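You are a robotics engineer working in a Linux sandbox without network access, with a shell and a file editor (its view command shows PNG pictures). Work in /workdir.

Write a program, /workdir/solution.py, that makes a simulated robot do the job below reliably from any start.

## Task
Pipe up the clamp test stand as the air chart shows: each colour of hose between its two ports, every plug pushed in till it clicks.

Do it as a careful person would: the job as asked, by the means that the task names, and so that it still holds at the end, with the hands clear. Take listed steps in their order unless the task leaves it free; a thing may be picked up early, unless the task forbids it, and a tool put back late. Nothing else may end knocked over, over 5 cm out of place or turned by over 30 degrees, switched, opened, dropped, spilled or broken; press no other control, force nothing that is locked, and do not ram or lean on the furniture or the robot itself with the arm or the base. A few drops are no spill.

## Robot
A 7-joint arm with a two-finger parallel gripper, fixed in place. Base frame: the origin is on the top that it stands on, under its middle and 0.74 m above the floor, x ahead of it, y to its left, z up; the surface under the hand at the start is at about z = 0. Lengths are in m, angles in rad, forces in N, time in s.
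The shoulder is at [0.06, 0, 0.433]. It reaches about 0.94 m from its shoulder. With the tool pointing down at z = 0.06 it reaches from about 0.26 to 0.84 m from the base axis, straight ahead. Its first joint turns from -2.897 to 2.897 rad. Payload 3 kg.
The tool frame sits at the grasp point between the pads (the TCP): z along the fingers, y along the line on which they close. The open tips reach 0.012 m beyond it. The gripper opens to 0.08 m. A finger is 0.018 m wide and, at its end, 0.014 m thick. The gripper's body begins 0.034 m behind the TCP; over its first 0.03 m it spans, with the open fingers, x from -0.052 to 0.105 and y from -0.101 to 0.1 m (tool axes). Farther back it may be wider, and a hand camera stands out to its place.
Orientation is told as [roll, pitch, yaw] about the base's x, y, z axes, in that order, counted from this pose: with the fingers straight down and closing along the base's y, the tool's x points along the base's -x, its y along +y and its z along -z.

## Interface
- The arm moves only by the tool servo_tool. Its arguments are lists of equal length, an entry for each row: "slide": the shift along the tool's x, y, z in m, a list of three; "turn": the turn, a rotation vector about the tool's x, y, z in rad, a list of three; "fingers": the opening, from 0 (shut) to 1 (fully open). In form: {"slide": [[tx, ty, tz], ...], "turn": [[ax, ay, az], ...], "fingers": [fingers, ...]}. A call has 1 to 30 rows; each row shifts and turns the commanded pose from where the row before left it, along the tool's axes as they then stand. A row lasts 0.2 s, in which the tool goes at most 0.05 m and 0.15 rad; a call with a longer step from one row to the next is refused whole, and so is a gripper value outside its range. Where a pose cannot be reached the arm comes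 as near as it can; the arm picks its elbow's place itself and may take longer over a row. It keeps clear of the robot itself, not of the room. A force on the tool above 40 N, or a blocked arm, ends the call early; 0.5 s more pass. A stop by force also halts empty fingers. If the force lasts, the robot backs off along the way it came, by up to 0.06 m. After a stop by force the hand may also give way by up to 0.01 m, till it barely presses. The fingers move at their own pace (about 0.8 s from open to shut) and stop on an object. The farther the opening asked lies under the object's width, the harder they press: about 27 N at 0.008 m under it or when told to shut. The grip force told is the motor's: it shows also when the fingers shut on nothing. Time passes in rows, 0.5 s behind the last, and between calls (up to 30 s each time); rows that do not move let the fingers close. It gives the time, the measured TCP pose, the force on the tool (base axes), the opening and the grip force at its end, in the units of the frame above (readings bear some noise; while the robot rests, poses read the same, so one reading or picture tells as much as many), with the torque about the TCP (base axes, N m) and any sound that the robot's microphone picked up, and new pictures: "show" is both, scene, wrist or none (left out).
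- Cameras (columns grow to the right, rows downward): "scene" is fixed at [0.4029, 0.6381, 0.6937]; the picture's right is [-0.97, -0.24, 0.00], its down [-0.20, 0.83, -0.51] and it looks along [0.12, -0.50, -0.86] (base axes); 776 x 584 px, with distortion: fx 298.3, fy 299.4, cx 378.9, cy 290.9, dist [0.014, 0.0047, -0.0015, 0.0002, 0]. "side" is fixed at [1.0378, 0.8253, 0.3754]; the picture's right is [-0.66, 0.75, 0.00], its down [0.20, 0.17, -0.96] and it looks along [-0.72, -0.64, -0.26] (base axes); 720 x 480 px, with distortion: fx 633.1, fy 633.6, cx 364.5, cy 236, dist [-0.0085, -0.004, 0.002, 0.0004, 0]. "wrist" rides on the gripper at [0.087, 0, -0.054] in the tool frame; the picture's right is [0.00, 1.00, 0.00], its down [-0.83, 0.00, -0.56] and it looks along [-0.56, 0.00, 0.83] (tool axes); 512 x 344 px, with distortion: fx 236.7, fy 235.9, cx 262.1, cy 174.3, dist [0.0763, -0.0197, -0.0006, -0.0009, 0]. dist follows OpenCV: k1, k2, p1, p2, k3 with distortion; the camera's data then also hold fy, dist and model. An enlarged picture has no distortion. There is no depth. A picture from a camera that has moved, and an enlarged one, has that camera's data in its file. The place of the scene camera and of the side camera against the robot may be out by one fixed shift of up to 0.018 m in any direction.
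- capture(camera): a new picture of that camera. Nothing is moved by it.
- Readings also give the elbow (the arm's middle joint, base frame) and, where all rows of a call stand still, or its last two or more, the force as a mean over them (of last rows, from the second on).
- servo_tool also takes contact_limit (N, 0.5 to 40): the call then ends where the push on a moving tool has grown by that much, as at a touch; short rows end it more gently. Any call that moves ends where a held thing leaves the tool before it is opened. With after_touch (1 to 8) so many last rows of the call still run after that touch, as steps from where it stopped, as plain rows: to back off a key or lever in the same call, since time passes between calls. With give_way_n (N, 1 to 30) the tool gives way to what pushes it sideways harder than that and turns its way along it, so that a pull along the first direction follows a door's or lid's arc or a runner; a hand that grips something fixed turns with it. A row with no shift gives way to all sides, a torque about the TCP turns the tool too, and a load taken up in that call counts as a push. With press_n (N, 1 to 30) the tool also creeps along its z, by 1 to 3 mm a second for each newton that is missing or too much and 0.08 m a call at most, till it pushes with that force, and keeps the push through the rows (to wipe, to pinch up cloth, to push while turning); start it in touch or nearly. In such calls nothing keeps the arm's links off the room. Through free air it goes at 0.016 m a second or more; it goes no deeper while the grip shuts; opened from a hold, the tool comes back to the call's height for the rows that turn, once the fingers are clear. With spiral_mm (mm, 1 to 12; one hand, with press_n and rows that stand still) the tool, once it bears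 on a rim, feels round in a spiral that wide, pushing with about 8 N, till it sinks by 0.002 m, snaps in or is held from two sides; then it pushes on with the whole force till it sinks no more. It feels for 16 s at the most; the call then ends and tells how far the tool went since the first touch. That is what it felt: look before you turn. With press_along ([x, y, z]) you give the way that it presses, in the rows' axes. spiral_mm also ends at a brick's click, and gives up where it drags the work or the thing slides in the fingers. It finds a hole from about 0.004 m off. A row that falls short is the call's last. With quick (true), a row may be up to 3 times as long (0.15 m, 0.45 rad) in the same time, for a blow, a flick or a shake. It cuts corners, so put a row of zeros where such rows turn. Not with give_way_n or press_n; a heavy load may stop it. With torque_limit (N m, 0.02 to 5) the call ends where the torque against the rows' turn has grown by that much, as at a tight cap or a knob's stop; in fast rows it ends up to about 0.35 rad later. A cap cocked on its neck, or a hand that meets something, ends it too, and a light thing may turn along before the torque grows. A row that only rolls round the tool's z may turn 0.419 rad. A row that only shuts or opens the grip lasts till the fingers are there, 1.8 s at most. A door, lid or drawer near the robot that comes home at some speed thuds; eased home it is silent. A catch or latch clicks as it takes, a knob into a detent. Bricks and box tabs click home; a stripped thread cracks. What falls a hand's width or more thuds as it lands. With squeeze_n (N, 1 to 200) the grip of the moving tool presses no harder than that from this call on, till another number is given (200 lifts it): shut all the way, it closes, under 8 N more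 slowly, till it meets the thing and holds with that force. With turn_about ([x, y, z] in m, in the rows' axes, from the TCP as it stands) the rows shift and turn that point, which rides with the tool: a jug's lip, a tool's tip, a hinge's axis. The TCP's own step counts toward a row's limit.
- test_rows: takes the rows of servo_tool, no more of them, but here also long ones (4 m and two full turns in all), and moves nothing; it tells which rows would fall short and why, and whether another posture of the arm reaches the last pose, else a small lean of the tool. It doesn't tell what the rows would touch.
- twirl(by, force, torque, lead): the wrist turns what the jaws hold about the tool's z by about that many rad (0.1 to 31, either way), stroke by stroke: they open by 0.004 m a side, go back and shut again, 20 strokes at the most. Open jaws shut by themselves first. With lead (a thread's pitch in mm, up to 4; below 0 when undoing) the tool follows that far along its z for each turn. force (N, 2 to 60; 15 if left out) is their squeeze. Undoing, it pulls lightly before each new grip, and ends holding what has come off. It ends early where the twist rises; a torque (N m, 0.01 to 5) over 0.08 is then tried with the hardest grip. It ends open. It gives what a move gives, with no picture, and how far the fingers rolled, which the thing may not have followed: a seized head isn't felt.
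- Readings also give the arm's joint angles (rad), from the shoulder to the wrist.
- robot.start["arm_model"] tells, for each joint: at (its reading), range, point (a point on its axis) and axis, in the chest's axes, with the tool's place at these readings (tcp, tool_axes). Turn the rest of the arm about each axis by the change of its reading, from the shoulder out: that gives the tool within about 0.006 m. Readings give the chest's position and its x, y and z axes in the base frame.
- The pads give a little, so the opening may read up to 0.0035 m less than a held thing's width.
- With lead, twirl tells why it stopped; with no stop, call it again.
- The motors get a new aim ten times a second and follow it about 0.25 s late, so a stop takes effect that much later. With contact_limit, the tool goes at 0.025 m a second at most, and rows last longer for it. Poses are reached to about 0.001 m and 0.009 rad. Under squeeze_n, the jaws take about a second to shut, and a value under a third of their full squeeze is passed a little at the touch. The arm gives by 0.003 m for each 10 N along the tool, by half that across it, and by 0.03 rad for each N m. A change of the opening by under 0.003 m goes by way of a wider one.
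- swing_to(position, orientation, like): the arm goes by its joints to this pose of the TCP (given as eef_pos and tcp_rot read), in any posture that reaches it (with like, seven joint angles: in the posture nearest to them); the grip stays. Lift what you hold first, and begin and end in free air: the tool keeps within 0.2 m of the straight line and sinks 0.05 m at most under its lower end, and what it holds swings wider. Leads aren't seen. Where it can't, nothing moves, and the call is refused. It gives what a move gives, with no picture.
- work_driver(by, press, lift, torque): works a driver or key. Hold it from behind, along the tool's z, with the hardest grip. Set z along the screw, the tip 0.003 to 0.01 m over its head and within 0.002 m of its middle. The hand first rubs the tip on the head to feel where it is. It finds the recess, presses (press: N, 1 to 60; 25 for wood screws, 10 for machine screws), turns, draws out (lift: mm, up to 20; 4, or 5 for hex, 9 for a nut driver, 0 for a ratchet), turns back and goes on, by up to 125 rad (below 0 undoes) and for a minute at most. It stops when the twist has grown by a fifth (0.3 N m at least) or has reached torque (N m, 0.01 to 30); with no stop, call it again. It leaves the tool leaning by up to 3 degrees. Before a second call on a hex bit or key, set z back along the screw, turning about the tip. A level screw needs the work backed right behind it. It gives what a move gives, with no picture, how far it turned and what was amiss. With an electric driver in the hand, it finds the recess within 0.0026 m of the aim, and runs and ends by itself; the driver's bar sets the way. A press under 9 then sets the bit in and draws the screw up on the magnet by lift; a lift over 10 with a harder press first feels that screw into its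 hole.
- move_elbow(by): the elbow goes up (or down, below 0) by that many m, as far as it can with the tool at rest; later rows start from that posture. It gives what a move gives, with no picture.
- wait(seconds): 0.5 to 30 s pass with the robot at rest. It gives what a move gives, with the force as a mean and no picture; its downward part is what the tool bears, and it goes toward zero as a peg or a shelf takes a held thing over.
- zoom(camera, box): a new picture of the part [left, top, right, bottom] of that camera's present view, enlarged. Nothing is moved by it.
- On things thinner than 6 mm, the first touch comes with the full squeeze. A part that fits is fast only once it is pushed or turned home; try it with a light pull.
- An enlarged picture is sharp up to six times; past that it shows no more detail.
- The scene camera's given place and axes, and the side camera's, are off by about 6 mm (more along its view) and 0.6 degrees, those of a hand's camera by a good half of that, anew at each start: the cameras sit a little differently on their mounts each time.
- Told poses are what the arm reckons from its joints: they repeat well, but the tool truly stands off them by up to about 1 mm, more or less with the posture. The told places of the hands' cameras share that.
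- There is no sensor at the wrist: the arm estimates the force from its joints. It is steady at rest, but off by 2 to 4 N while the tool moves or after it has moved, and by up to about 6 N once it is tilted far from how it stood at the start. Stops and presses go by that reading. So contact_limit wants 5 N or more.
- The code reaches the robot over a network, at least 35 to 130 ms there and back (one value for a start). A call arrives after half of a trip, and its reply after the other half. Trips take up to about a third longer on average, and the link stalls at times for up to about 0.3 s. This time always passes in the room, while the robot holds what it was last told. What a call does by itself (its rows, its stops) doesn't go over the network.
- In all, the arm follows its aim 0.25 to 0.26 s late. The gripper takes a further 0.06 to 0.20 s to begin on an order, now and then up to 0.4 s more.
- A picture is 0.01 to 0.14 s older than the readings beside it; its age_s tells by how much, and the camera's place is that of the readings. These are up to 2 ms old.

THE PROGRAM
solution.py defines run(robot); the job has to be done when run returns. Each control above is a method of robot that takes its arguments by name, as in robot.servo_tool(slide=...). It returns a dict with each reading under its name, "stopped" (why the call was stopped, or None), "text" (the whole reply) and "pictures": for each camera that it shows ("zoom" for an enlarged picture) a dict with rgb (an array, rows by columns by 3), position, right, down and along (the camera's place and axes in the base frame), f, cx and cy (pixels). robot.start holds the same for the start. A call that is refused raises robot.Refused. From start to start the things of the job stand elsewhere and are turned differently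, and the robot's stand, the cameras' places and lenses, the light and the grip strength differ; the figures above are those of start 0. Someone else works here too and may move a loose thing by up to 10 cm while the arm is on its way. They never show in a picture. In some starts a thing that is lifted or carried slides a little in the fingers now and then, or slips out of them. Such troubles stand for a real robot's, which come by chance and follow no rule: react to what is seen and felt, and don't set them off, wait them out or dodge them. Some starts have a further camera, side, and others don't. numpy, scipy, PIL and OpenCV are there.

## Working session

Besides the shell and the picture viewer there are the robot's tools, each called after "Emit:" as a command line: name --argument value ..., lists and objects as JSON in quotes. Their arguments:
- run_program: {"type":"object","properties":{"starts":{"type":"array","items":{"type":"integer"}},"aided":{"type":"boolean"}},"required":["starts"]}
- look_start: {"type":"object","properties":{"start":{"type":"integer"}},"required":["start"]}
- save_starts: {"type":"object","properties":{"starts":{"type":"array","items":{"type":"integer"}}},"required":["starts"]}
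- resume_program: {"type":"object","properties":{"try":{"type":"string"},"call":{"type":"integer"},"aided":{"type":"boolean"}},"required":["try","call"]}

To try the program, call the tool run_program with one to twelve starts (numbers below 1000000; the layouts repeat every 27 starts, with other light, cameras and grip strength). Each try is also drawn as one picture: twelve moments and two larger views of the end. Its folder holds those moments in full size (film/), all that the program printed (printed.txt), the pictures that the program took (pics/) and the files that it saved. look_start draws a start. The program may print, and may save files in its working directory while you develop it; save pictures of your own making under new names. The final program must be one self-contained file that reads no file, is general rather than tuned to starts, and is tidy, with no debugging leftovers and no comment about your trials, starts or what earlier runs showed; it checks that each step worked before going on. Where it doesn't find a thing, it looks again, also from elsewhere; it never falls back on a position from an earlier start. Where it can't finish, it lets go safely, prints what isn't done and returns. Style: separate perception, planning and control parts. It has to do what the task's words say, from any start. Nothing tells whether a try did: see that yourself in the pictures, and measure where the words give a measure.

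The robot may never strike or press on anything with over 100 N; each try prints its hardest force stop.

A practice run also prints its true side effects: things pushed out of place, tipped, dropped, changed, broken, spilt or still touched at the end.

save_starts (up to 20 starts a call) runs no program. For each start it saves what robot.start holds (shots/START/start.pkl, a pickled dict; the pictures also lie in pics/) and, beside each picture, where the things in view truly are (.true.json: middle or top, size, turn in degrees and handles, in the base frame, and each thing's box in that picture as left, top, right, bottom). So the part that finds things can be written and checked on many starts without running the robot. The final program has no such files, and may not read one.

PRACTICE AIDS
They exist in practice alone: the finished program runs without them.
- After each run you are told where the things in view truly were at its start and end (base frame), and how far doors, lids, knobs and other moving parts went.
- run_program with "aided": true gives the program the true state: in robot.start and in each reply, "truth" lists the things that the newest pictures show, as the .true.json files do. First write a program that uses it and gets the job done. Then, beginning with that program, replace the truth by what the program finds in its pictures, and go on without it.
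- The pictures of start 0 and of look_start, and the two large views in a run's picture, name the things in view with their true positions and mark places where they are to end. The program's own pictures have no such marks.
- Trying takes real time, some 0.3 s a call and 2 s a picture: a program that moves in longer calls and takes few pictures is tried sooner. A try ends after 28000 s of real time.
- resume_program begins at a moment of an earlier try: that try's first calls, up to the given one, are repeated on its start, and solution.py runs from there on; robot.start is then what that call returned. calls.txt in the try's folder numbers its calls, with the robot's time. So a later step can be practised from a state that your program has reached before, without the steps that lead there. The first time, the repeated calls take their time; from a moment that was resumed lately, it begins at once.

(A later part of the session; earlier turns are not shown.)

```bash
cd /workdir && cat src/10_pictures.py src/12_fit.py
```

```text
# =============================================================================
# Perception
# =============================================================================

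class Picture:
    """An enlarged, hence undistorted, picture with its camera."""

    def __init__(self, data, mount=np.zeros(6)):
        self.rgb = np.asarray(data["rgb"], np.float32)
        self.f = float(data["f"])
        self.middle = np.array([data["cx"], data["cy"]], float)
        axes = np.column_stack([data["right"], data["down"], data["along"]])
        self.told = Frame(np.array(data["position"], float), Rotation.from_matrix(axes).as_matrix())
        self.remount(mount)

    def remount(self, mount):
        """Correct the told camera pose by a shift and a turn in its own axes."""
        self.camera = Frame(self.told.to_base(mount[:3]), self.told.axes @ rotation(mount[3:]))
        self.eye = self.camera.origin

    def project(self, points):
        local = self.camera.to_local(points)
        return self.middle + self.f * local[..., :2] / np.maximum(local[..., 2:], 1e-6)

    def rays(self, pixels):
        flat = (np.asarray(pixels) - self.middle) / self.f
        return flat @ self.camera.axes[:, :2].T + self.camera.axes[:, 2]

    def scale(self, point):
        """Pixels to the metre at a point."""
        return self.f / self.camera.to_local(point)[2]

    def shows(self, points):
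        pixels = self.project(points)
        return np.all((pixels > 1) & (pixels < np.array(self.rgb.shape[1::-1]) - 2), -1)

    def colours_at(self, points):
        return lookup(self.rgb, self.project(points))


def lookup(image, pixels):
    """Bilinear samples of an image at a two-dimensional array of pixels."""
    return cv2.remap(image, np.asarray(pixels, np.float32), None, cv2.INTER_LINEAR,
                     borderMode=cv2.BORDER_REPLICATE)


def plane_grid(xs, ys, z):
    x, y = np.meshgrid(xs, ys)
    return np.stack([x, y, np.full_like(x, z)], -1)


def disc(radius):
    return cv2.getStructuringElement(cv2.MORPH_ELLIPSE, (2 * radius + 1, 2 * radius + 1))


# ---- the stand --------------------------------------------------------------

def centre_of_hole(picture, guess):
    """Fit a circle to the rim of a dark hole; None if it is no port's hole."""
    spokes = heading_vector(np.arange(0.0, 360.0, 10.0))
    radii = np.arange(0.0015, 0.0058, 0.0001)
    design = np.column_stack([spokes[:, :2], np.ones(len(spokes))])
    centre = guess.copy()
    for _ in range(2):
        grey = picture.colours_at(centre + spokes[:, None] * radii[:, None]).mean(-1)
        rise = np.maximum(np.diff(grey, axis=1), 1e-3) ** 3
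        rim = rise @ (radii[1:] - 0.00005) / rise.sum(1)
        circle = np.linalg.lstsq(design, rim, rcond=None)[0]
        centre[:2] += circle[:2]
    is_round = np.std(rim - design @ circle) < 0.00025
    return centre if is_round and 0.0033 < circle[2] < 0.0046 else None


def find_holes(picture):
    """Dark discs in bright rings, placed at the ports' mean height."""
    step, height = 0.0007, 0.064
    rows, columns = picture.rgb.shape[:2]
    rays = picture.rays([(0, 0), (columns, 0), (0, rows), (columns, rows)])
    corners = picture.eye + rays * (height - picture.eye[2]) / np.minimum(rays[:, 2:], -0.5)
    low, high = corners.min(0), corners.max(0)
    grid = plane_grid(np.arange(low[0], high[0], step), np.arange(low[1], high[1], step), height)
    grey = cv2.GaussianBlur(np.log(picture.colours_at(grid).mean(-1) + 10), (0, 0), 0.8)

    def ring(radius, count):
        shifts = np.rint(heading_vector(np.arange(count) * 360.0 / count) * radius / step)
        return np.array([np.roll(grey, (int(dy), int(dx)), (0, 1)) for dx, dy, _ in shifts])

    contrast = ring(0.0055, 16).min(0) - np.maximum(grey, ring(0.0021, 8).max(0))
    contrast *= ndimage.binary_erosion(picture.shows(grid), iterations=10)
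    peaks = (contrast == ndimage.maximum_filter(contrast, 11)) & (contrast > 0.15)
    centres = [centre_of_hole(picture, guess) for guess in grid[peaks]]
    return [centre for centre in centres if centre is not None]


def level_frame(x, y, yaw):
    return Frame(np.array([x, y, 0.0]), rotation(UP * yaw))


def locate_stand(pictures):
    """The stand's frame and the hand camera's mounting error, from the ports' holes.

    Returns None unless enough of the pattern of ports is seen.
    """
    seen = [(picture, hole) for picture in pictures for hole in find_holes(picture)]
    if len(seen) < 7:
        return None
    holes = np.array([hole for _, hole in seen])

    def gaps(place):
        return np.linalg.norm((holes[:, None] - level_frame(*place).to_base(PORT_TOPS))[..., :2], axis=2)

    guesses = [(*(hole - rotation(UP * yaw) @ port)[:2], yaw)
               for hole in holes for port in PORT_TOPS[1:4] for yaw in np.linspace(-0.5, 0.5, 21)]
    place = min(guesses, key=lambda guess: np.minimum(gaps(guess).min(0), 0.02).sum())
    matches = [(picture, picture.project(hole), gap.argmin())
               for (picture, hole), gap in zip(seen, gaps(place)) if gap.min() < 0.02]
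    if len({port for _, _, port in matches}) < 7:
        return None

    def misfit(x):
        for picture in pictures:
            picture.remount(x[3:])
        ports = level_frame(*x[:3]).to_base(PORT_TOPS)
        errors = [picture.project(ports[port]) - pixel for picture, pixel, port in matches]
        return np.concatenate(errors + [x[3:6] * 100, x[6:] * 50])

    start = np.concatenate([place, np.zeros(6)])
    rough = least_squares(misfit, start, loss="soft_l1", x_scale=0.01).x
    best = least_squares(misfit, rough, loss="cauchy", f_scale=0.7, x_scale=0.01).x
    if np.median(np.abs(misfit(best))) > 1.0:
        return None
    return level_frame(*best[:3]), best[3:]


# ---- exact poses of plugs and ports, from their edges -----------------------

def facing(part, eye):
    """Unit vectors across a part's axis, toward the eye and sideways, and the eye's distance."""
    toward = eye - part.centre
    toward = toward - (toward @ part.axis) * part.axis
    distance = np.linalg.norm(toward)
    return toward / distance, np.cross(part.axis, toward / distance), distance


def pieces(line):
    return np.stack([line[:-1], line[1:]], 1)


def flanks(part, eye, start, end, count):
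    """Both sides of a turned surface between two (along, radius) stations."""
    toward, side, distance = facing(part, eye)
    along, radius = np.linspace(start, end, count + 1).T
    middle = part.point(along) + np.outer(radius ** 2 / distance, toward)
    half = np.outer(radius * np.sqrt(np.maximum(1 - (radius / distance) ** 2, 0.01)), side)
    return [pieces(middle + half), pieces(middle - half)]


def arc(part, eye, along, radius, angles):
    toward, side, _ = facing(part, eye)
    spokes = heading_vector(np.asarray(angles, float))[:, :2] @ np.array([toward, side])
    return pieces(part.point(along) + radius * spokes)


def plug_edges(plug, eye):
    """The edges that a plug shows to the eye, as short straight pieces."""
    edges = (flanks(plug, eye, (0.0125, 0.00347), (0.0200, 0.00347), 3)
             + flanks(plug, eye, (0.0201, 0.0035), (0.0225, 0.00247), 1)
             + flanks(plug, eye, (-0.0194, 0.00668), (-0.0105, 0.00668), 3)
             + flanks(plug, eye, (-0.0220, 0.0047), (-0.0197, 0.0067), 1))
    from_nose = (eye - plug.point(PLUG_HALF)) @ plug.axis > 0
    edges.append(arc(plug, eye, PLUG_HALF, 0.0024, np.array([-55, 0, 55]) + 180 * from_nose))
    edges.append(arc(plug, eye, -0.01962, 0.0067, np.linspace(-60, 60, 5)))
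    across = np.array([plug.flat, np.cross(plug.axis, plug.flat)])
    normals = heading_vector(np.arange(6) * 60.0)[:, :2] @ across
    corners = heading_vector(np.arange(7) * 60.0 - 30)[:, :2] @ across * HEX_RADIUS
    shown = normals @ unit(eye - plug.centre) > 0.2
    for k in range(6):
        if shown[k] or shown[k - 1]:
            edges.append(pieces(plug.point(np.linspace(*HEX_SPAN, 4)) + corners[k]))
        if shown[k]:
            edges += [pieces(plug.point(end) + np.linspace(corners[k], corners[k + 1], 3))
                      for end in HEX_SPAN]
    return np.concatenate(edges)


def port_edges(port, eye):
    """The edges of a port's ring, seen from the side and a little above."""
    return np.concatenate(
        flanks(port, eye, (-0.0100, PORT_RADIUS), (-0.0020, PORT_RADIUS), 6)
        + [arc(port, eye, 0.0, 0.0040, np.linspace(0, 360, 9)),
           arc(port, eye, 0.0, 0.0061, np.linspace(0, 360, 11)),
           arc(port, eye, -0.0018, PORT_RADIUS, np.linspace(-60, 60, 6))])


class EdgeFitter:
    """Lays the edges of a known shape on those of a close picture."""

    ALONG = np.linspace(0.1, 0.9, 7)[:, None]

    def __init__(self, picture, edges_of):
        self.picture, self.edges_of = picture, edges_of
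        self.tone = np.log(picture.rgb + 25)

    def _pixels(self, edges):
        """Sample points on each piece, and the piece's normal, in the picture."""
        ends = self.picture.project(edges)
        run = ends[:, 1] - ends[:, 0]
        return ends[:, None, 0] + self.ALONG * run[:, None], unit(run[:, ::-1] * (1, -1) + 1e-9)

    def search(self, guesses, reach, keep=3):
        """Shift each guess across the view by up to `reach`; the best ones first."""
        picture = self.picture
        scale = picture.scale(guesses[0].centre)
        cell = 0.00025
        shrink = 1 / (cell * scale)
        small = cv2.resize(self.tone, None, fx=shrink, fy=shrink, interpolation=cv2.INTER_AREA)
        small = cv2.GaussianBlur(small, (0, 0), 0.8)
        gy, gx = np.gradient(small, axis=(0, 1))
        xx, xy, yy = (gx * gx).mean(-1), (gx * gy).mean(-1), (gy * gy).mean(-1)
        span = int(reach / cell)
        margin = 2 * span + 1
        double_angle = np.stack([xx - yy, 2 * xy]) / (xx + yy + 0.02 ** 2)
        double_angle = np.pad(double_angle, ((0, 0), (margin, margin), (margin, margin)))
        limit = np.array(double_angle.shape[:0:-1]) - margin
        found = []
        for guess in guesses:
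            points, normals = self._pixels(self.edges_of(guess, picture.eye))
            cells = np.rint((points[:, ::3] + 0.5) * shrink - 0.5).astype(int) + margin - span
            score = np.zeros((margin, margin), np.float32)
            for piece, (nx, ny) in zip(np.clip(cells, 0, limit), normals):
                window = sum(double_angle[:, y:y + margin, x:x + margin] for x, y in piece)
                score += (nx * nx - ny * ny) * window[0] + 2 * nx * ny * window[1]
            dy, dx = np.unravel_index(score.argmax(), score.shape)
            shift = picture.camera.axes[:, :2] @ (dx - span, dy - span) * cell
            found.append((score.max() / np.sqrt(len(normals)), replace(guess, centre=guess.centre + shift)))
        found.sort(key=lambda item: -item[0])
        return [part for _, part in found[:keep]]

    def _measure(self, edges, reach, scale):
        """For each piece: offset (m) to the strongest edge nearby, its strength, the normal."""
        points, normals = self._pixels(edges)
        step = 0.00005
        count = int(reach / step) + 6
        offsets = np.arange(-count, count + 1) * step
        probes = points[:, :, None] + normals[:, None, None] * offsets[:, None] * scale
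        profiles = lookup(self.tone, probes.reshape(-1, len(offsets), 2))
        profiles = profiles.reshape(len(edges), -1, len(offsets), 3).mean(1)
        slope = ndimage.gaussian_filter1d(profiles, 1.6, axis=1, order=1)
        slope = np.sqrt((slope ** 2).mean(-1))
        is_peak = (slope >= np.roll(slope, 1, 1)) & (slope >= np.roll(slope, -1, 1))
        favour = np.sqrt(slope) * is_peak * np.exp(-0.7 * (offsets / reach) ** 2)
        best = favour[:, 6:-6].argmax(1) + 6
        left, top, right = (slope[np.arange(len(edges)), best + k] for k in (-1, 0, 1))
        fine = np.clip(0.5 * (left - right) / np.minimum(left - 2 * top + right, -1e-9), -1, 1)
        strength = top ** 2 / (top ** 2 + 0.006 ** 2) * self.picture.shows(edges).all(1)
        return offsets[best] + fine * step, strength, normals

    def refine(self, part, firmness):
        """Returns the fitted part and the share of its edges that were found.

        `firmness` weighs how little it may shift along and turn about the camera's three axes.
        """
        picture = self.picture
        axes = np.kron(np.eye(2), picture.camera.axes)
        spring = axes @ np.diag(np.square(firmness)) @ axes.T
        total = np.zeros(6)
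        for reach in (0.0009, 0.0007, 0.0005, 0.0004, 0.0003, 0.0003):
            scale = picture.scale(part.centre)
            edges = self.edges_of(part, picture.eye)
            offsets, strength, normals = self._measure(edges, reach, scale)
            middles = edges.mean(1)
            arms = middles - part.centre
            motions = [np.broadcast_to(e, arms.shape) for e in np.eye(3)]
            motions += [np.cross(e, arms) for e in np.eye(3)]
            here = picture.project(middles)
            jacobian = np.column_stack([
                ((picture.project(middles + 1e-5 * motion) - here) * normals).sum(1)
                for motion in motions]) / (1e-5 * scale)
            step = np.zeros(6)
            for tolerance in (reach, reach / 2, reach / 4, reach / 4):
                weight = strength / (1 + ((offsets - jacobian @ step) / tolerance) ** 2) / 0.0001 ** 2
                normal = jacobian.T @ (jacobian * weight[:, None]) + spring
                step = np.linalg.solve(normal, jacobian.T @ (weight * offsets) - spring @ total)
            total += step
            part = part.moved(step)
        agreement = strength / (1 + ((offsets - jacobian @ step) / 0.00012) ** 4)
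        return part, agreement.mean()

    def fit(self, guesses, reach, firmness):
        fits = [self.refine(part, firmness) for part in self.search(guesses, reach)]
        return max(fits, key=lambda item: item[1])


def collar_colour(picture, plug, cast):
    across = np.outer(np.linspace(-0.005, 0.005, 9), facing(plug, picture.eye)[1])
    spots = plug.point(COLLAR_AT + np.linspace(-0.003, 0.003, 5))[:, None] + across
    tint = tint_of(np.median(picture.colours_at(spots), axis=(0, 1))) - cast
    return min(COLOURS, key=lambda colour: np.linalg.norm(tint - TINTS.get(colour, 0)))


def variants(plug, yaws=(0,), pitches=(0,), rolls=(0,)):
    """The plug turned about its middle by every combination of these angles."""
    side = np.cross(plug.axis, plug.flat)
    turned = []
    for yaw, pitch, roll in itertools.product(yaws, pitches, rolls):
        turn = (rotation(plug.flat * np.radians(yaw)) @ rotation(side * np.radians(pitch))
                @ rotation(plug.axis * np.radians(roll)))
        turned.append(Part(plug.centre, turn @ plug.axis, turn @ plug.flat))
    return turned
```

```bash
cd /workdir && cat src/30_arm.py src/32_job.py
```

```text
# =============================================================================
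# Control
# =============================================================================

class Setback(Exception):
    """A step did not work; the job goes on from a new look at the bench."""


class Arm:
    """Moves the hand and takes pictures with its camera."""

    def __init__(self, robot):
        self.robot = robot
        self.reading = robot.start
        self.kinematics = Kinematics(robot.start)
        self.lens = Picture(robot.start["pictures"]["wrist"])
        self.aim = self.measured()
        self.camera_axes = self.aim.axes.T @ self.lens.told.axes
        self.opening = FULL_OPENING
        self.mount = np.zeros(6)
        self.holding = None         # the least width of what is held
        self.clicked = False

    def measured(self):
        turn = Rotation.from_euler("xyz", self.reading["tcp_rot"]).as_matrix()
        return Frame(np.array(self.reading["eef_pos"], float), turn @ TOOL_DOWN)

    @property
    def angles(self):
        return np.array(self.reading["joint angles"])

    @property
    def pose(self):
        return self.kinematics.pose_of(self.aim, self.angles)

    @property
    def force(self):
        return np.array(self.reading["ft_force"])

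    def _move(self, control, goal, **arguments):
        """Run a control that takes the tool to a goal; True if it got there."""
        try:
            self.reading = control(**arguments)
        except self.robot.Refused:
            return False
        heard = [line for line in self.reading["text"].splitlines() if "heard" in line]
        self.clicked |= any(sound in line for line in heard for sound in ("snap", "click"))
        here = self.measured()
        arrived = (not self.reading["stopped"] and np.linalg.norm(here.origin - goal.origin) < 0.012
                   and np.linalg.norm(here.axes - goal.axes) < 0.1)
        self.aim = goal if arrived else here
        if self.holding and self.reading["grip_width"] < self.holding:
            self.holding = None
            raise Setback("it slipped out of the fingers")
        return arrived

    def glide(self, goal, speed=0.1, rest=0, **options):
        """Take the tool straight to a frame; False if something stopped it."""
        shift = goal.origin - self.aim.origin
        turn = Rotation.from_matrix(self.aim.axes.T @ goal.axes).as_rotvec()
        count = int(min(max(np.linalg.norm(shift) / speed / 0.2, np.linalg.norm(turn) / 0.12) + 1, 30 - rest))
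        slides = [shift / count @ self.aim.axes @ rotation(turn * k / count) for k in range(count)]
        still = [[0.0, 0.0, 0.0]] * rest
        return self._move(self.robot.servo_tool, goal, slide=[slide.tolist() for slide in slides] + still,
                          turn=[(turn / count).tolist()] * count + still,
                          fingers=[self.opening / FULL_OPENING] * (count + rest), **options)

    def shift(self, by, **options):
        return self.glide(self.aim.shifted(by), **options)

    def creep(self, rise, most, wanted):
        """Go up or down in short steps for as long as that is wanted."""
        for _ in range(most):
            if not wanted():
                break
            self.shift(UP * rise, speed=0.008)

    def stay(self, rows=1):
        return self.glide(self.aim, rest=rows - 1)

    def set_opening(self, width):
        self.opening, self.holding = width, None
        return self.stay(2)

    def grip(self, frame):
        """Lower the fingers gently, ease off if they touch, and shut them; gives the width that they hold."""
        before = self.force[2]
        if not self.glide(frame, speed=0.01, contact_limit=10) or self.force[2] > before + 3:
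            self.shift(UP * 0.0007)
        if self.aim.origin[2] > frame.origin[2] + 0.005:
            raise Setback("something is in the way of the fingers")
        if not self.set_opening(0.0):
            self.shift(UP * 0.001, rest=3)
        return self.reading["grip_width"]

    def _swing(self, angles, splits=4):
        """Go to a posture; with a hose in the hand, the robot may take only short swings."""
        places, axes = self.kinematics.forward(angles[None])[:2]
        turn = Rotation.from_matrix(axes[0] @ TOOL_DOWN)
        before = self.reading
        arrived = self._move(self.robot.swing_to, Frame(places[0], turn.as_matrix() @ TOOL_DOWN),
                             position=places[0].tolist(), orientation=turn.as_euler("xyz").tolist(),
                             like=angles.tolist())
        if self.reading is before:
            return splits > 0 and all(self._swing(part, splits - 1) for part in ((self.angles + angles) / 2, angles))
        if self.reading["stopped"]:
            raise Setback("the arm was stopped on its way")
        return arrived

    def travel(self, pose, above=0.0, via=()):
        """Go to a pose, or that far above it, in its best posture and by way of other poses."""
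        (last,), (margin,) = self.kinematics.solve([pose], above)
        goal = pose.shifted(UP * above)
        if margin < 0:
            raise Setback("a pose is out of reach")
        for angles in self.kinematics.route(self.angles, last, [self.pose, *via, goal]):
            self._swing(angles)
        if not self._swing(last):
            raise Setback("the arm found no way")

    def _zoom(self, box):
        reply = self.robot.zoom(camera="wrist", box=[int(edge) for edge in box])
        return Picture(reply["pictures"]["zoom"], self.mount)

    def wide_pictures(self, eye, heading, lean):
        """All that the camera sees past the fingers from there, in six enlarged tiles."""
        self.travel(pose_with_eye(eye, heading, lean))
        self.stay()
        return [self._zoom((x, y, x + 182, y + 123)) for x in (0, 165, 330) for y in (0, 118)]

    def close_picture(self, points, border):
        """An enlarged picture of these points with a border (m) round them."""
        self.lens.told = Frame(self.aim.to_base(HAND_CAMERA), self.aim.axes @ self.camera_axes)
        self.lens.remount(self.mount)
        pixels = self.lens.project(points)
        size = np.array(self.lens.rgb.shape[1::-1])
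        span = np.ptp(pixels, axis=0) + 2 * border * self.lens.scale(np.mean(points, 0))
        span = size * np.clip((span / size).max(), 1 / 6, 0.9)
        corner = np.clip((pixels.min(0) + pixels.max(0) - span) / 2, 0, size - span)
        return self._zoom((*corner, *(corner + span)))


# Places for the camera: (eye, heading, lean), about the searched spot or in the stand's frame.
SEARCH_VIEWS = (((-0.12, 0.0, 0.42), 180, 20), ((0.0, 0.04, 0.42), 270, 32), ((0.16, -0.02, 0.42), 360, 24))
VALVE_VIEWS = (((-0.04, 0.02, 0.22), 180, 15), ((0.06, 0.02, 0.22), 360, 15))
CHART_VIEWS = (((0.0, 0.10, 0.36), 270, 78), ((0.10, 0.06, 0.34), 265, 75), ((-0.08, 0.06, 0.34), 275, 75))
BENCH_VIEWS = (((-0.07, 0.03, 0.52), 270, 22), ((0.11, 0.03, 0.52), 270, 22), ((0.0, 0.21, 0.52), 270, 40))
VIEW_SHIFTS = ((0.0, 0.0, 0.0), (0.05, 0.03, -0.03), (0.02, 0.06, 0.04))

# How firmly a fit keeps to what is known: shifts along, and turns about, the camera's axes.
LYING = (50, 50, 400, 20, 3, 3)
LOOSELY_HELD = (100, 100, 100, 8, 8, 8)
STILL_HELD = (300, 300, 6000, 200, 8, 30)
FIXED = (300, 600, 2500, 1e4, 1e4, 1e4)

# A picture tells least about a plug's distance from the camera, so that is varied when it meets the rim.
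DEPTH_GUESSES = (0.0, 0.0017, -0.0017, 0.0033, -0.0033)
# Strokes of the plug, along the hand's heading, that clear a port of a hose; a springy hose needs long ones.
SWEEPS = ((0.0, 0.014, -0.014), (0.022, -0.05), (-0.022, 0.05), (0.03, -0.07), (-0.03, 0.07))
PUSH = 16                   # more than a click takes, and too little to squash a hose under the plug
MOST_THRUSTS = 8
MOST_STEPS = 40


def needed(choice, what):
    if choice is None:
        raise Setback(f"there is no {what}")
    return choice


class Job:
    """Runs the whole job, one grasp at a time, with a new look before each."""

    def __init__(self, robot):
        self.arm = Arm(robot)
        self.stand = self.cast = self.piping = self.finder = self.planner = None
        self.latched = set()        # ports whose plug has clicked in
        self.tried = []             # grasps that brought no plug home since the last one did
        self.held = None            # the plug in the hand, in the tool's frame

    # ---- looking ------------------------------------------------------------

    def find_stand(self):
        arm = self.arm
        for side in (15, 30, 5, 45):
            spot = 0.47 * heading_vector(float(side))
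            pictures = [picture for eye, heading, lean in SEARCH_VIEWS
                        for picture in arm.wide_pictures(spot + eye, heading, lean)]
            found = locate_stand(pictures)
            if found:
                break
        else:
            raise Setback("the test stand was not found")
        self.stand, arm.mount = found
        arm.kinematics.stand = self.stand
        self.cast = colour_cast(pictures, self.stand)
        for eye, heading, lean in VALVE_VIEWS:
            pose = pose_with_eye(self.stand.to_base(eye), heading, lean)
            arm.travel(pose, via=[arm.pose.at_height(CARRY_HEIGHT), pose.at_height(CARRY_HEIGHT)])
            arm.stay()
            pictures.append(arm.close_picture(self.stand.to_base(PORT_TOPS[:5]), 0.02))
        self.stand, arm.mount = locate_stand(pictures) or found
        arm.shift(UP * 0.1)

    def view(self, eye, heading, lean):
        return View(self.arm.wide_pictures(self.stand.to_base(eye), heading, lean), self.cast)

    def find_piping(self):
        for place in CHART_VIEWS:
            self.piping = read_chart(self.view(*place))
            if self.piping:
                self.finder = HoseFinder(self.stand, self.piping)
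                return
        raise Setback("the air chart could not be read")

    def survey(self, shift):
        views = [self.view(np.add(eye, shift), *turn) for eye, *turn in BENCH_VIEWS]
        self.latched -= self.finder.open_ports(views)
        self.planner = Planner(self.arm.kinematics, self.stand, self.piping, self.finder.find(views, self.latched))

    def plug_fitter(self, plug, border):
        return EdgeFitter(self.arm.close_picture(plug.point(np.array([-PLUG_HALF, PLUG_HALF])), border), plug_edges)

    def examine_lying(self, plug, colour):
        """The exact pose of a plug under the hand."""
        fitter = self.plug_fitter(plug, 0.012)
        plug, quality = fitter.fit(variants(plug, range(-15, 16, 3), (0,), (0, 30)), 0.009, LYING)
        if quality < 0.45 or collar_colour(fitter.picture, plug, self.cast) != colour:
            raise Setback("the plug is not where it was seen")
        return plug

    def examine_held(self, fitter, trust):
        """Measure how the plug sits in the fingers; it counts as moved if that fits better by `trust`."""
        plug = self.held.carried_by(self.arm.aim)
        kept, kept_quality = fitter.fit([plug], 0.001, STILL_HELD)
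        moved, quality = fitter.fit(variants(plug, (0,), range(-24, 25, 8), (0, 15, 30, 45)), 0.008, LOOSELY_HELD)
        if max(quality, kept_quality) < 0.48:
            raise Setback("the plug is not properly in the fingers")
        self.held = (moved if quality > kept_quality + trust else kept).within(self.arm.aim)

    # ---- taking and laying --------------------------------------------------

    def approach(self, pose):
        self.arm.travel(pose, LOOK_HEIGHT, [pose.at_height(max(CARRY_HEIGHT, pose.tip[2] + 0.1))])

    def take_plug(self, grasp):
        arm = self.arm
        arm.set_opening(0.05)
        self.approach(grasp.pose)
        arm.stay()
        plug = self.examine_lying(grasp.plug, grasp.colour)
        exact = cheapest([other for other in self.planner.plug_grasps(grasp.colour, plug)
                          if abs(other.pose.heading - grasp.pose.heading) < 45])
        if exact is None:
            raise Setback("there is no room to take the plug")
        arm.opening = PICK_OPENING
        arm.glide(exact.pose.frame.shifted(UP * 0.02), speed=0.04, rest=1)
        if not 0.0115 < arm.grip(exact.pose.frame) < 0.0175:
            raise Setback("the fingers did not close on one plug")
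        arm.holding = 0.008
        seen = plug.within(arm.aim)
        self.held = Part(seen.centre * (1, 0, 1), unit(seen.axis * (1, 0, 1)), unit(np.cross((0, 1, 0), seen.axis)))
        arm.shift(UP * 0.07, speed=0.06, rest=1)
        self.examine_held(self.plug_fitter(self.held.carried_by(arm.aim), 0.006), trust=-0.03)

    def take_hose(self, grasp):
        arm = self.arm
        arm.set_opening(grasp.opening)
        self.approach(grasp.pose)
        if arm.grip(grasp.pose.frame) < 0.001:
            raise Setback("the fingers missed the hose")
        arm.holding = 0.0008

    def find_landing(self, *wishes):
        return needed(self.planner.best_landing(*wishes), "place to lay the plug")

    def draw_out(self, grasp):
        """Bring the end of a pinched hose to the open bench, gently, as it may be caught."""
        begun = self.planner.hoses[grasp.colour].ports
        landing = self.find_landing(grasp.colour, grasp.hold.root, 0.31 if begun else 0.39,
                                    self.stand.origin if begun else grasp.pose.tip)
        for pose in self.planner.way_to_draw_out(grasp, landing):
            self.arm.glide(pose.frame, contact_limit=11)
            if np.linalg.norm(self.arm.force) > 12:
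                raise Setback("the hose is caught")

    def lay_out(self, grasp, plug, over):
        """Lift the hose by the held plug, slowly lest it swing, and lay its other plug on the open bench."""
        arm, planner = self.arm, self.planner
        far_end = planner.far_end(grasp.colour, grasp.pose.tip)
        lifted = planner.aloft(0.2 * arm.pose.tip + 0.8 * far_end, over.heading, 0.34)
        arm.travel(lifted, via=[arm.pose.at_height(max(arm.pose.tip[2], 0.16))])
        for share in (0.0, 0.5, 1.0):
            arm.glide(lifted.toward(over, share).at_height(HANG_DROP + 0.05).frame, speed=0.05)
        arm.glide(over.frame.shifted(UP * 0.015), speed=0.03)
        arm.shift(UP * -0.02, speed=0.005)
        arm.shift(-0.08 * plug.axis - 0.05 * UP, speed=0.04)

    def straighten(self, slack, taut):
        self.arm.travel(slack, via=[self.arm.pose.at_height(0.2)])
        self.arm.glide(taut.frame, rest=4, contact_limit=7)
        self.arm.glide(slack.frame, speed=0.05)

    def set_down(self, grasp):
        """Lay the held plug back on the open bench."""
        arm, planner = self.arm, self.planner
        root = planner.far_end(grasp.colour, grasp.pose.tip)
        pose = self.find_landing(grasp.colour, root, TETHER, self.stand.origin, arm.pose.heading).pose
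        between = arm.pose.toward(pose, 0.5)
        arm.travel(pose, LOOK_HEIGHT, [arm.pose.at_height(0.18), planner.aloft(between.tip, between.heading, 0.2),
                                       pose.at_height(0.16)])
        arm.glide(pose.frame.shifted(UP * 0.004), contact_limit=8)

    def let_go(self):
        """Open the fingers, draw them out backward and raise the hand."""
        arm = self.arm
        self.held = None
        arm.set_opening(min(max(RELEASE_OPENING, arm.reading["grip_width"] + 0.007), FULL_OPENING))
        if arm.pose.lean < -10:
            arm.shift(-0.03 * arm.aim.axes[:, 2], speed=0.04)
            arm.shift(-0.05 * arm.aim.axes[:, 2])
        arm.shift(UP * max(0.3 - arm.aim.origin[2], 0))

    # ---- plugging in --------------------------------------------------------

    def sight(self, port, heading):
        """From a picture of both plug and port, the pose that seats the one in the other."""
        arm = self.arm
        arm.stay()
        top = Part(self.planner.port(port), UP, heading_vector(heading))
        picture = arm.close_picture(np.array([top.point(-0.012), arm.aim.to_base(self.held.point(-PLUG_HALF))]), 0.003)
        self.examine_held(EdgeFitter(picture, plug_edges), trust=0.1)
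        seen, quality = EdgeFitter(picture, port_edges).fit([top], 0.003, FIXED)
        credible = quality > 0.35 and abs(seen.centre[2] - top.centre[2]) < 0.0015
        return seat_pose(self.held, (seen if credible else top).centre, heading)

    def enter(self, seat):
        """Lower the plug's stem into the hole; gives how far over its seat it came to rest."""
        arm = self.arm
        arm.glide(seat.shifted(UP * (STEM + 0.003)), speed=0.02, rest=1)
        arm.glide(seat.shifted(UP * 0.007), speed=0.008, contact_limit=9)
        return arm.measured().origin[2] - seat.origin[2]

    def push_home(self, seat, idle, most):
        """Push till the plug clicks, then on to its shoulder, and ease off by feel so as not to pull it."""
        arm = self.arm
        arm.glide(seat.shifted(UP * -0.002), speed=0.008)
        arm.creep(-0.002, 3, lambda: not arm.clicked and arm.force[2] < idle + most)
        firm = max(idle + 14, arm.force[2] + 2)
        arm.creep(-0.0015, 3, lambda: arm.clicked and arm.force[2] < firm)
        arm.creep(0.0012, 7, lambda: arm.force[2] > idle + 6)

    def insert(self, colour, port, heading):
        """From just over the port, get the plug to click in."""
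        arm, planner = self.arm, self.planner
        arm.clicked = False
        misses = jams = 0
        for _ in range(MOST_THRUSTS):
            seat = self.sight(port, heading)
            seat = seat.shifted(DEPTH_GUESSES[misses % len(DEPTH_GUESSES)] * heading_vector(heading))
            if not planner.is_clear(colour, seat, port, arm.angles):
                raise Setback("the plug has moved too far in the fingers")
            idle = arm.force[2]
            height = self.enter(seat.frame)
            in_hole, on_hose = height < STEM - 0.0026, height > STEM + 0.0012
            if in_hole:
                self.push_home(seat.frame, idle, PUSH + jams)
            if arm.clicked:
                return
            arm.glide(seat.frame.shifted(UP * SIGHT_HEIGHT), speed=0.02)
            if in_hole or on_hose:
                jams = max(jams, int(on_hose))
                for pose in planner.way_to_sweep(colour, seat, port, arm.angles, SWEEPS[jams % len(SWEEPS)]):
                    arm.glide(pose.frame, speed=0.02, contact_limit=9)
                jams += 1
            else:
                misses += 1
        raise Setback(f"the plug did not go into {port}")

    def plug_in(self, grasp):
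        """Put the held plug into the next port of its hose."""
        arm, planner, colour = self.arm, self.planner, grasp.colour
        port = planner.ports_to_fill(colour)[0]
        if planner.hoses[colour].ports:
            pose = needed(planner.second_seat(colour, self.held, port, arm.pose), f"way to {port}")
            poses = planner.straightening(colour, self.held, arm.pose)
            if poses:
                self.straighten(*poses)
            way = planner.way_to_port(colour, arm.pose, pose)
        else:
            pose, plug, over = needed(planner.first_seat(colour, self.held, port), f"way to {port}")
            self.lay_out(grasp, plug, over)
            way = [planner.aloft(plug.point(-0.11), heading, 0.3) for heading in (over.heading, pose.heading)]
        arm.travel(pose, SIGHT_HEIGHT, way + [pose.at_height(0.2)])
        self.insert(colour, port, pose.heading)
        self.latched.add(port)
        self.tried.clear()

    # ---- the whole job ------------------------------------------------------

    def choose(self):
        """Look the bench over, from other places too if need be; None when all is done."""
        for shift in VIEW_SHIFTS:
            self.arm.set_opening(FULL_OPENING)
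            self.survey(shift)
            if len(self.latched) == len(PORTS):
                return None
            grasp = self.planner.next_grasp(self.tried)
            if grasp:
                return grasp
        raise Setback("no hose that is still to do can be taken")

    def handle(self, grasp):
        self.tried.append(grasp)
        try:
            if grasp.plug:
                self.take_plug(grasp)
                self.plug_in(grasp)
            else:
                self.take_hose(grasp)
                self.draw_out(grasp)
        except Setback as setback:
            print(f"With the {grasp.colour} hose: {setback}.")
            if grasp.plug and self.arm.holding:
                with suppress(Setback):
                    self.set_down(grasp)
        finally:
            self.let_go()

    def work(self):
        self.find_stand()
        self.find_piping()
        for _ in range(MOST_STEPS):
            grasp = self.choose()
            if grasp is None:
                return
            self.handle(grasp)


def run(robot):
    job = Job(robot)
    try:
        job.work()
    except Setback as setback:
        print(f"Stopped: {setback}.")
    missing = [port for port in PORTS if port not in job.latched]
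    print(f"Not done: no plug in {', '.join(missing)}." if missing else "All ten plugs have clicked in.")
```

```bash
cd /workdir && cat tails/debug.py; echo ------; cat tails/resume.py; echo ------; cat ld.py; echo -----; cat cal.py; echo ------; cat cal2.py; echo -----; cat ev.py; echo ----; cat st.py; ls runs | tail -50
```

```text
# ---- debug tail
import pickle, time, traceback, os
np.set_printoptions(precision=4, suppress=True, linewidth=250)
_F = open('log.txt', 'w'); _N = [0]; _J = []; _CALLS=[0]
def _log(*a):
    print('%6.1f c%d' % (_J[0].arm.reading['time_s'] if _J else 0, _CALLS[0]), *a, file=_F); _F.flush()
def _pd(p): return dict(rgb=cv2.imencode('.png', p.rgb.astype(np.uint8))[1], f=p.f, cx=p.middle[0], cy=p.middle[1], position=p.told.origin, right=p.told.axes[:, 0], down=p.told.axes[:, 1], along=p.told.axes[:, 2])
def _fmt(x):
    if isinstance(x, Pose): return 'Pose(%s h%.0f l%.1f)' % (x.tip, x.heading, x.lean)
    if isinstance(x, Part): return 'Part(%s %s)' % (x.centre, x.axis.round(3))
    if isinstance(x, Grasp): return 'Grasp(%.1f %s %s %s tail %.2f)' % (x.cost, x.colour, _fmt(x.pose), 'plug' if x.plug else 'PINCH', x.hold.tail if x.hold else 0)
    if isinstance(x, tuple): return ' '.join(_fmt(y) for y in x)
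    if isinstance(x, (float, np.floating)): return '%.3f' % x
    if isinstance(x, (dict, list, Picture, Frame)) or callable(x): return '.'
    return str(x)
def _wrap(cls, name, before=False):
    f = getattr(cls, name)
    def g(self, *a, **k):
        if before: _log('>', name)
        try: r = f(self, *a, **k)
        except Setback as e:
            _log('!!', name, e); raise
        if not before: _log('<', name, _fmt(a), '->', _fmt(r))
        return r
    setattr(cls, name, g)
for _n in ['take_plug', 'take_hose', 'lay_out', 'set_down', 'let_go', 'draw_out', 'plug_in']: _wrap(Job, _n, True)
for _n in ['sight', 'enter', 'find_landing']: _wrap(Job, _n)
for _n in ['next_grasp', 'first_seat', 'second_seat']: _wrap(Planner, _n)
_move0 = Arm._move
def _move(self, control, goal, **k):
    def c(**k):
        try: r = control(**k)
        except self.robot.Refused as e:
            _log('REFUSED', str(e)[:150], goal.origin, k.get('like') and np.round(k['like'],2)); raise
        _CALLS[0]+=1; self.reading = r; p = self.kinematics.pose_of(self.measured(), self.angles)
        off=np.linalg.norm(p.tip-goal.origin)
        _log('   ', 'swing' if 'like' in k else 'servo', r['eef_pos'], 'h%.0f l%.0f' % (p.heading, p.lean), 'F', r['ft_force'], 'w', r['grip_width'], ('ELBOW %s'%r['elbow'] if self.kinematics.stand is not None and self.kinematics.stand.to_local(r['elbow'])[1]<-.24 else ''), 'OFF %.3f'%off if off>.012 else '', 'STOP ' + str(r['stopped'])[:110] if r['stopped'] else '', *[l[:110] for l in r['text'].splitlines() if 'heard' in l or 'short' in l or 'reach' in l])
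        return r
    return _move0(self, c, goal, **k)
Arm._move = _move
def _truth(tag):
    arm=_J[0].arm
    if 'truth' in arm.robot.start:
        _CALLS[0]+=1; c=_J[0].tried[-1].colour
        for t in arm.robot.capture(camera='scene')['truth']:
            if t['name']==c+' air plug': _log('truth', tag, t['centre'], 'tool', (1000*arm.measured().to_local(t['centre'])).round(1), t.get('yaw'), t.get('tilt'))
_lay0=Job.lay_out
def _lay(self, *a):
    r=_lay0(self, *a); _truth('hang'); return r
Job.lay_out=_lay
_zoom0=Arm._zoom
def _zoom(self,box):
    _CALLS[0]+=1; return _zoom0(self,box)
Arm._zoom=_zoom
_fit0 = EdgeFitter.fit
def _fit(self, guesses, *a):
    part, q = _fit0(self, guesses, *a); p = self.picture; _N[0] += 1; arm = _J[0].arm
    im = p.rgb.astype(np.uint8)[:, :, ::-1].copy()
    for u, v in p.project(self.edges_of(part, p.eye)):
        m = (u + v) / 2; cv2.line(im, tuple(np.int32((u + m) * 8)), tuple(np.int32((v + m) * 8)), (255, 0, 255), 1, cv2.LINE_AA, 4)
    cv2.putText(im, '%d t%.0f q%.2f' % (_N[0], arm.reading['time_s'], q), (5, 20), 0, .6, (0, 255, 255), 2)
    cv2.imwrite('f%03d.jpg' % _N[0], im)
    h = part.within(arm.aim)
    _log('fit', _N[0], self.edges_of.__name__, 'q%.2f' % q, _fmt(part), 'moved', (part.centre - guesses[0].centre) * 1000, 'tool', (h.centre * 1000).round(1), 'ang %.1f %.1f' % (np.degrees(np.arctan2(h.axis[0], h.axis[2])), np.degrees(h.axis[1])))
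    pickle.dump(dict(pic=_pd(p), mount=arm.mount, kind=self.edges_of.__name__, part=vars(part), guess=vars(guesses[len(guesses)//2]), q=q, aim=vars(arm.aim), holding=arm.holding), open('f%03d.pkl' % _N[0], 'wb'))
    return part, q
EdgeFitter.fit = _fit
_T = []; _wide0 = Arm.wide_pictures
def _wide(self, *a):
    _T.append(_wide0(self, *a)); del _T[:-3]; return _T[-1]
Arm.wide_pictures = _wide
_find0 = HoseFinder.find; _S = [0]
def _find(self, views, latched):
    H = _find0(self, views, latched); v = views[-1]; _S[0] += 1
    BGR = dict(red=(0, 0, 255), blue=(255, 80, 0), black=(255, 0, 255), green=(0, 255, 0), yellow=(0, 255, 255))
    im = v.rgb[:, :, ::-1].astype(np.uint8).copy()
    cv2.putText(im, '%d t%.0f' % (_S[0], _J[0].arm.reading['time_s']), (160, 60), 0, 1.2, (0, 0, 255), 3)
    cv2.imwrite('r%02d.jpg' % _S[0], im)
    for c, h in H.items():
        for p, u in zip(h.points[::2], v.project(h.points[::2])): cv2.circle(im, tuple(np.int32(u)), 1, BGR[c], 1)
        for p in h.plugs:
            a, b = v.project(p.point(np.array([-.015, .0225]))); cv2.arrowedLine(im, tuple(np.int32(a)), tuple(np.int32(b)), (255, 255, 255), 2)
        if len(h.ports)<2: _log('survey', _S[0], c, len(h.points), h.ports or '', h.under or '', *['%s h%.0f t%.0f' % (p.centre.round(3), heading_of(p.axis), np.degrees(np.arcsin(p.axis[2]))) for p in h.plugs])
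    cv2.imwrite('s%02d.jpg' % _S[0], im)
    pickle.dump(dict(tiles=[[_pd(p) for p in t] for t in _T], mount=_J[0].arm.mount, stand=vars(self.stand), cast=_J[0].cast, latched=set(_J[0].latched)), open('s%02d.pkl' % _S[0], 'wb'))
    return H
HoseFinder.find = _find
_init0 = Job.__init__
def _init(self, robot):
    _init0(self, robot); _J.append(self)
Job.__init__ = _init
MOST_STEPS = 28
------

class _R:
    def __init__(s, r, start): s._r=r; s.start=start
    def __getattr__(s, n): return getattr(s._r, n)
def run(robot):
    RUN,N,FIT,colour,port,heading='028_start148',15,62,'red','valve SUPPLY',84.
    def pic(d,mount):
        d=dict(d);d['rgb']=cv2.imdecode(d['rgb'],1);return Picture(d,mount)
    def survey(n):
        d=pickle.load(open('/workdir/runs/%s/s%02d.pkl'%(RUN,n),'rb'));d['stand']=Frame(**d['stand']);d['views']=[View([pic(t,d['mount']) for t in T],d['cast']) for T in d['tiles']];return d
    st=dict(robot.start); st['pictures']=robot.capture(camera='wrist')['pictures']
    K=Kinematics(pickle.load(open('/workdir/shots/0/start.pkl','rb')))
    globals()['Kinematics']=lambda s:K
    job=Job(_R(robot,st)); arm=job.arm; d=survey(N)
    job.stand=K.stand=d['stand']; arm.mount=d['mount']; job.cast=d['cast']; job.latched=d['latched']
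    job.piping=dict(red=['valve SUPPLY','regulator AIR'],blue=['valve GRIP','clamp CLOSE'],black=['valve FREE','clamp OPEN'],green=['valve LIFT','pin unit UP'],yellow=['valve DROP','pin unit DOWN'])
    F=job.finder=HoseFinder(job.stand,job.piping)
    F.dark_marks=[(v,cv2.dilate(v.masks['black'],disc(4))) for v in survey(1)['views']]
    job.planner=Planner(K,job.stand,job.piping,_find0(F,d['views'],job.latched))
    f=pickle.load(open('/workdir/runs/%s/f%03d.pkl'%(RUN,FIT),'rb'))
    job.held=Part(**f['part']).within(Frame(**f['aim'])); arm.opening=0; arm.holding=.008
    job.insert(colour,port,heading); job.latched.add(port); job.let_go()
    for _ in range(2):
        g=job.choose()
        if g is None: print('done'); return
        job.handle(g)
------
from sol import *
import pickle,glob,sys,time
np.set_printoptions(precision=2,suppress=True,linewidth=220)
def pic(d,mount):
    d=dict(d);d['rgb']=cv2.imdecode(d['rgb'],1);return Picture(d,mount)
def fit(f):
    d=pickle.load(open(f,'rb'));d['p']=pic(d['pic'],d['mount']);d['part']=Part(**d['part']);d['guess']=Part(**d['guess']);d['aim']=Frame(**d['aim']);return d
def survey(f):
    d=pickle.load(open(f,'rb'));d['stand']=Frame(**d['stand']);d['views']=[View([pic(t,d['mount']) for t in T],d['cast']) for T in d['tiles']];return d
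PIP=dict(red=['valve SUPPLY','regulator AIR'],blue=['valve GRIP','clamp CLOSE'],black=['valve FREE','clamp OPEN'],green=['valve LIFT','pin unit UP'],yellow=['valve DROP','pin unit DOWN'])
def planner(run,n):
    K=Kinematics(pickle.load(open('shots/0/start.pkl','rb')))
    d=survey('runs/%s/s%02d.pkl'%(run,n));K.stand=d['stand'];F=HoseFinder(d['stand'],PIP)
    F.dark_marks=[(v,cv2.dilate(v.masks['black'],disc(4))) for v in survey('runs/%s/s01.pkl'%run)['views']]
    return Planner(K,d['stand'],PIP,F.find(d['views'],d['latched']))
def gs(g): return g and '%.1f %s %s h%.0f l%.0f %s tail %.2f turn %.0f'%(g.cost,g.colour,g.pose.tip.round(3).tolist(),g.pose.heading,g.pose.lean,'plug' if g.plug else 'pinch',g.hold.tail if g.hold else 0,g.turn)
-----
from ld import *
import json,sol
def load(run):
    P=[]
    for f in sorted(glob.glob('runs/%s/pics/*_zoom.json'%run),key=lambda f:int(f.split('/')[-1].split('_')[0]))[:20]:
        d=json.load(open(f)); d=d.get('camera',d) if isinstance(d.get('camera'),dict) else d
        d['rgb']=cv2.imread(f[:-4]+'png')[:,:,::-1]; P.append(Picture(d))
    return P
if __name__=='__main__':
  for run in sys.argv[1:]:
    P=load(run)
    a=locate_stand(P[:18]); print(run,a[0].origin*1000,a[1]*1000)
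    for p in P[18:]: p.remount(a[1])
    print([len(find_holes(p)) for p in P])
    b=locate_stand(P); print(b and (b[0].origin*1000,b[1]*1000))
    S=(b or a)[0].to_base(PORT_TOPS)
    for i,p in enumerate(P):
        for h in find_holes(p):
            k=np.linalg.norm(S-h,axis=1).argmin(); print((i,int(k)),(p.project(S[k])-p.project(h)).round(1),end=' ')
    print()
    cv2.imwrite('v/a.jpg',np.hstack([p.rgb[:,:,::-1] for p in P[18:]]))
------
from cal import *
def matches(run):
    P=load(run);a=locate_stand(P[:18])
    for p in P[18:]: p.remount(a[1])
    b=locate_stand(P);S=b[0].to_base(PORT_TOPS)
    M=[(i,p.project(h),np.linalg.norm(S-h,axis=1).argmin()) for i,p in enumerate(P) for h in find_holes(p) if np.linalg.norm((S-h)[:,:2],axis=1).min()<.02]
    for p in P: p.rgb=None
    return P,M,np.r_[b[0].origin[:2],b[0].axes[1,0],b[1]]
if __name__=='__main__':
  P,M,x0=matches('034_start163')
  grp=np.array([i//6 if i<18 else i-15 for i,_,_ in M])
  def mis(x,use):
    for p in P:p.remount(x[3:9])
    S=level_frame(*x[:3]).to_base(PORT_TOPS)
    return np.array([P[i].project(S[k])-px for i,px,k in M])[use]
  for out in (-1,0,1,2,3,4):
    use=grp!=out
    x=least_squares(lambda x:np.r_[mis(x,use).ravel(),x[3:6]*100,x[6:9]*50],x0,x_scale=.01).x
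    r=mis(x,grp>-1);print(out,x*1000,[r[grp==g].mean(0).round(1).tolist() for g in range(5)],np.sqrt((r[use]**2).mean()).round(2))
-----
import sys,re,glob
# one line per step
for f in sorted(sum((glob.glob('runs/%s/log.txt'%p) for p in sys.argv[1:]),[])):
    out=[];n=0
    for l in open(f):
        m=re.search(r'survey (\d+)',l)
        if m:n=int(m[1])
        m=re.search(r'next_grasp.*Grasp\((\S+) (\w+) .*(plug|PINCH)',l)
        if m: out.append('%d:%s%s'%(n,m[2][:3],'~' if m[3]=='PINCH' else ''))
        elif '< enter' in l: out[-1]+='+' if ('True' in l or ('False' not in l and float(l.split()[-1])<0.0104)) else '-'
        elif 'heard' in l and out: out[-1]+='*' if 'snap' in l else '[thud]' if 'thud' in l else '[?]'
        elif '!!' in l and out and not out[-1].endswith(')'): out[-1]+='(%s)'%l.split('!! ')[1].strip()[:42]
        if out and ('passed its limit' in l): out[-1]+='[F40@%s]'%l.split()[1]
        if out and ('blocked' in l): out[-1]+='[BLK@%s]'%l.split()[1]
        if out and ('REFUSED' in l): out[-1]+='[REF@%s]'%l.split()[1]
    print(f.split('/')[1],' '.join(out))
----
import sys,re
# st.py run step : log lines of one step
n=0
for l in open('runs/%s/log.txt'%sys.argv[1]):
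    m=re.search(r'survey (\d+)',l)
    if m:n=int(m[1])
    if str(n) in sys.argv[2].split(',') and (len(sys.argv)<4 or re.search(sys.argv[3],l)): print(re.sub(r' +',' ',l.rstrip())[:190])
021_start16
021_start17
021_start18
021_start20
021_start21
021_start22
021_start23
021_start24
021_start39
022_start16
023_start20
024_start110
024_start112
024_start113
024_start115
024_start116
024_start117
024_start119
024_start121
024_start127
024_start132
024_start133
024_start134
025_start112
026_start127
027_start21
028_start139
028_start141
028_start143
028_start145
028_start146
028_start148
028_start151
028_start155
028_start156
029_start148
030_start148
031_start148
032_start148
033_start148
034_start162
034_start163
034_start164
034_start165
034_start167
034_start169
034_start171
034_start174
034_start175
034_start176
```

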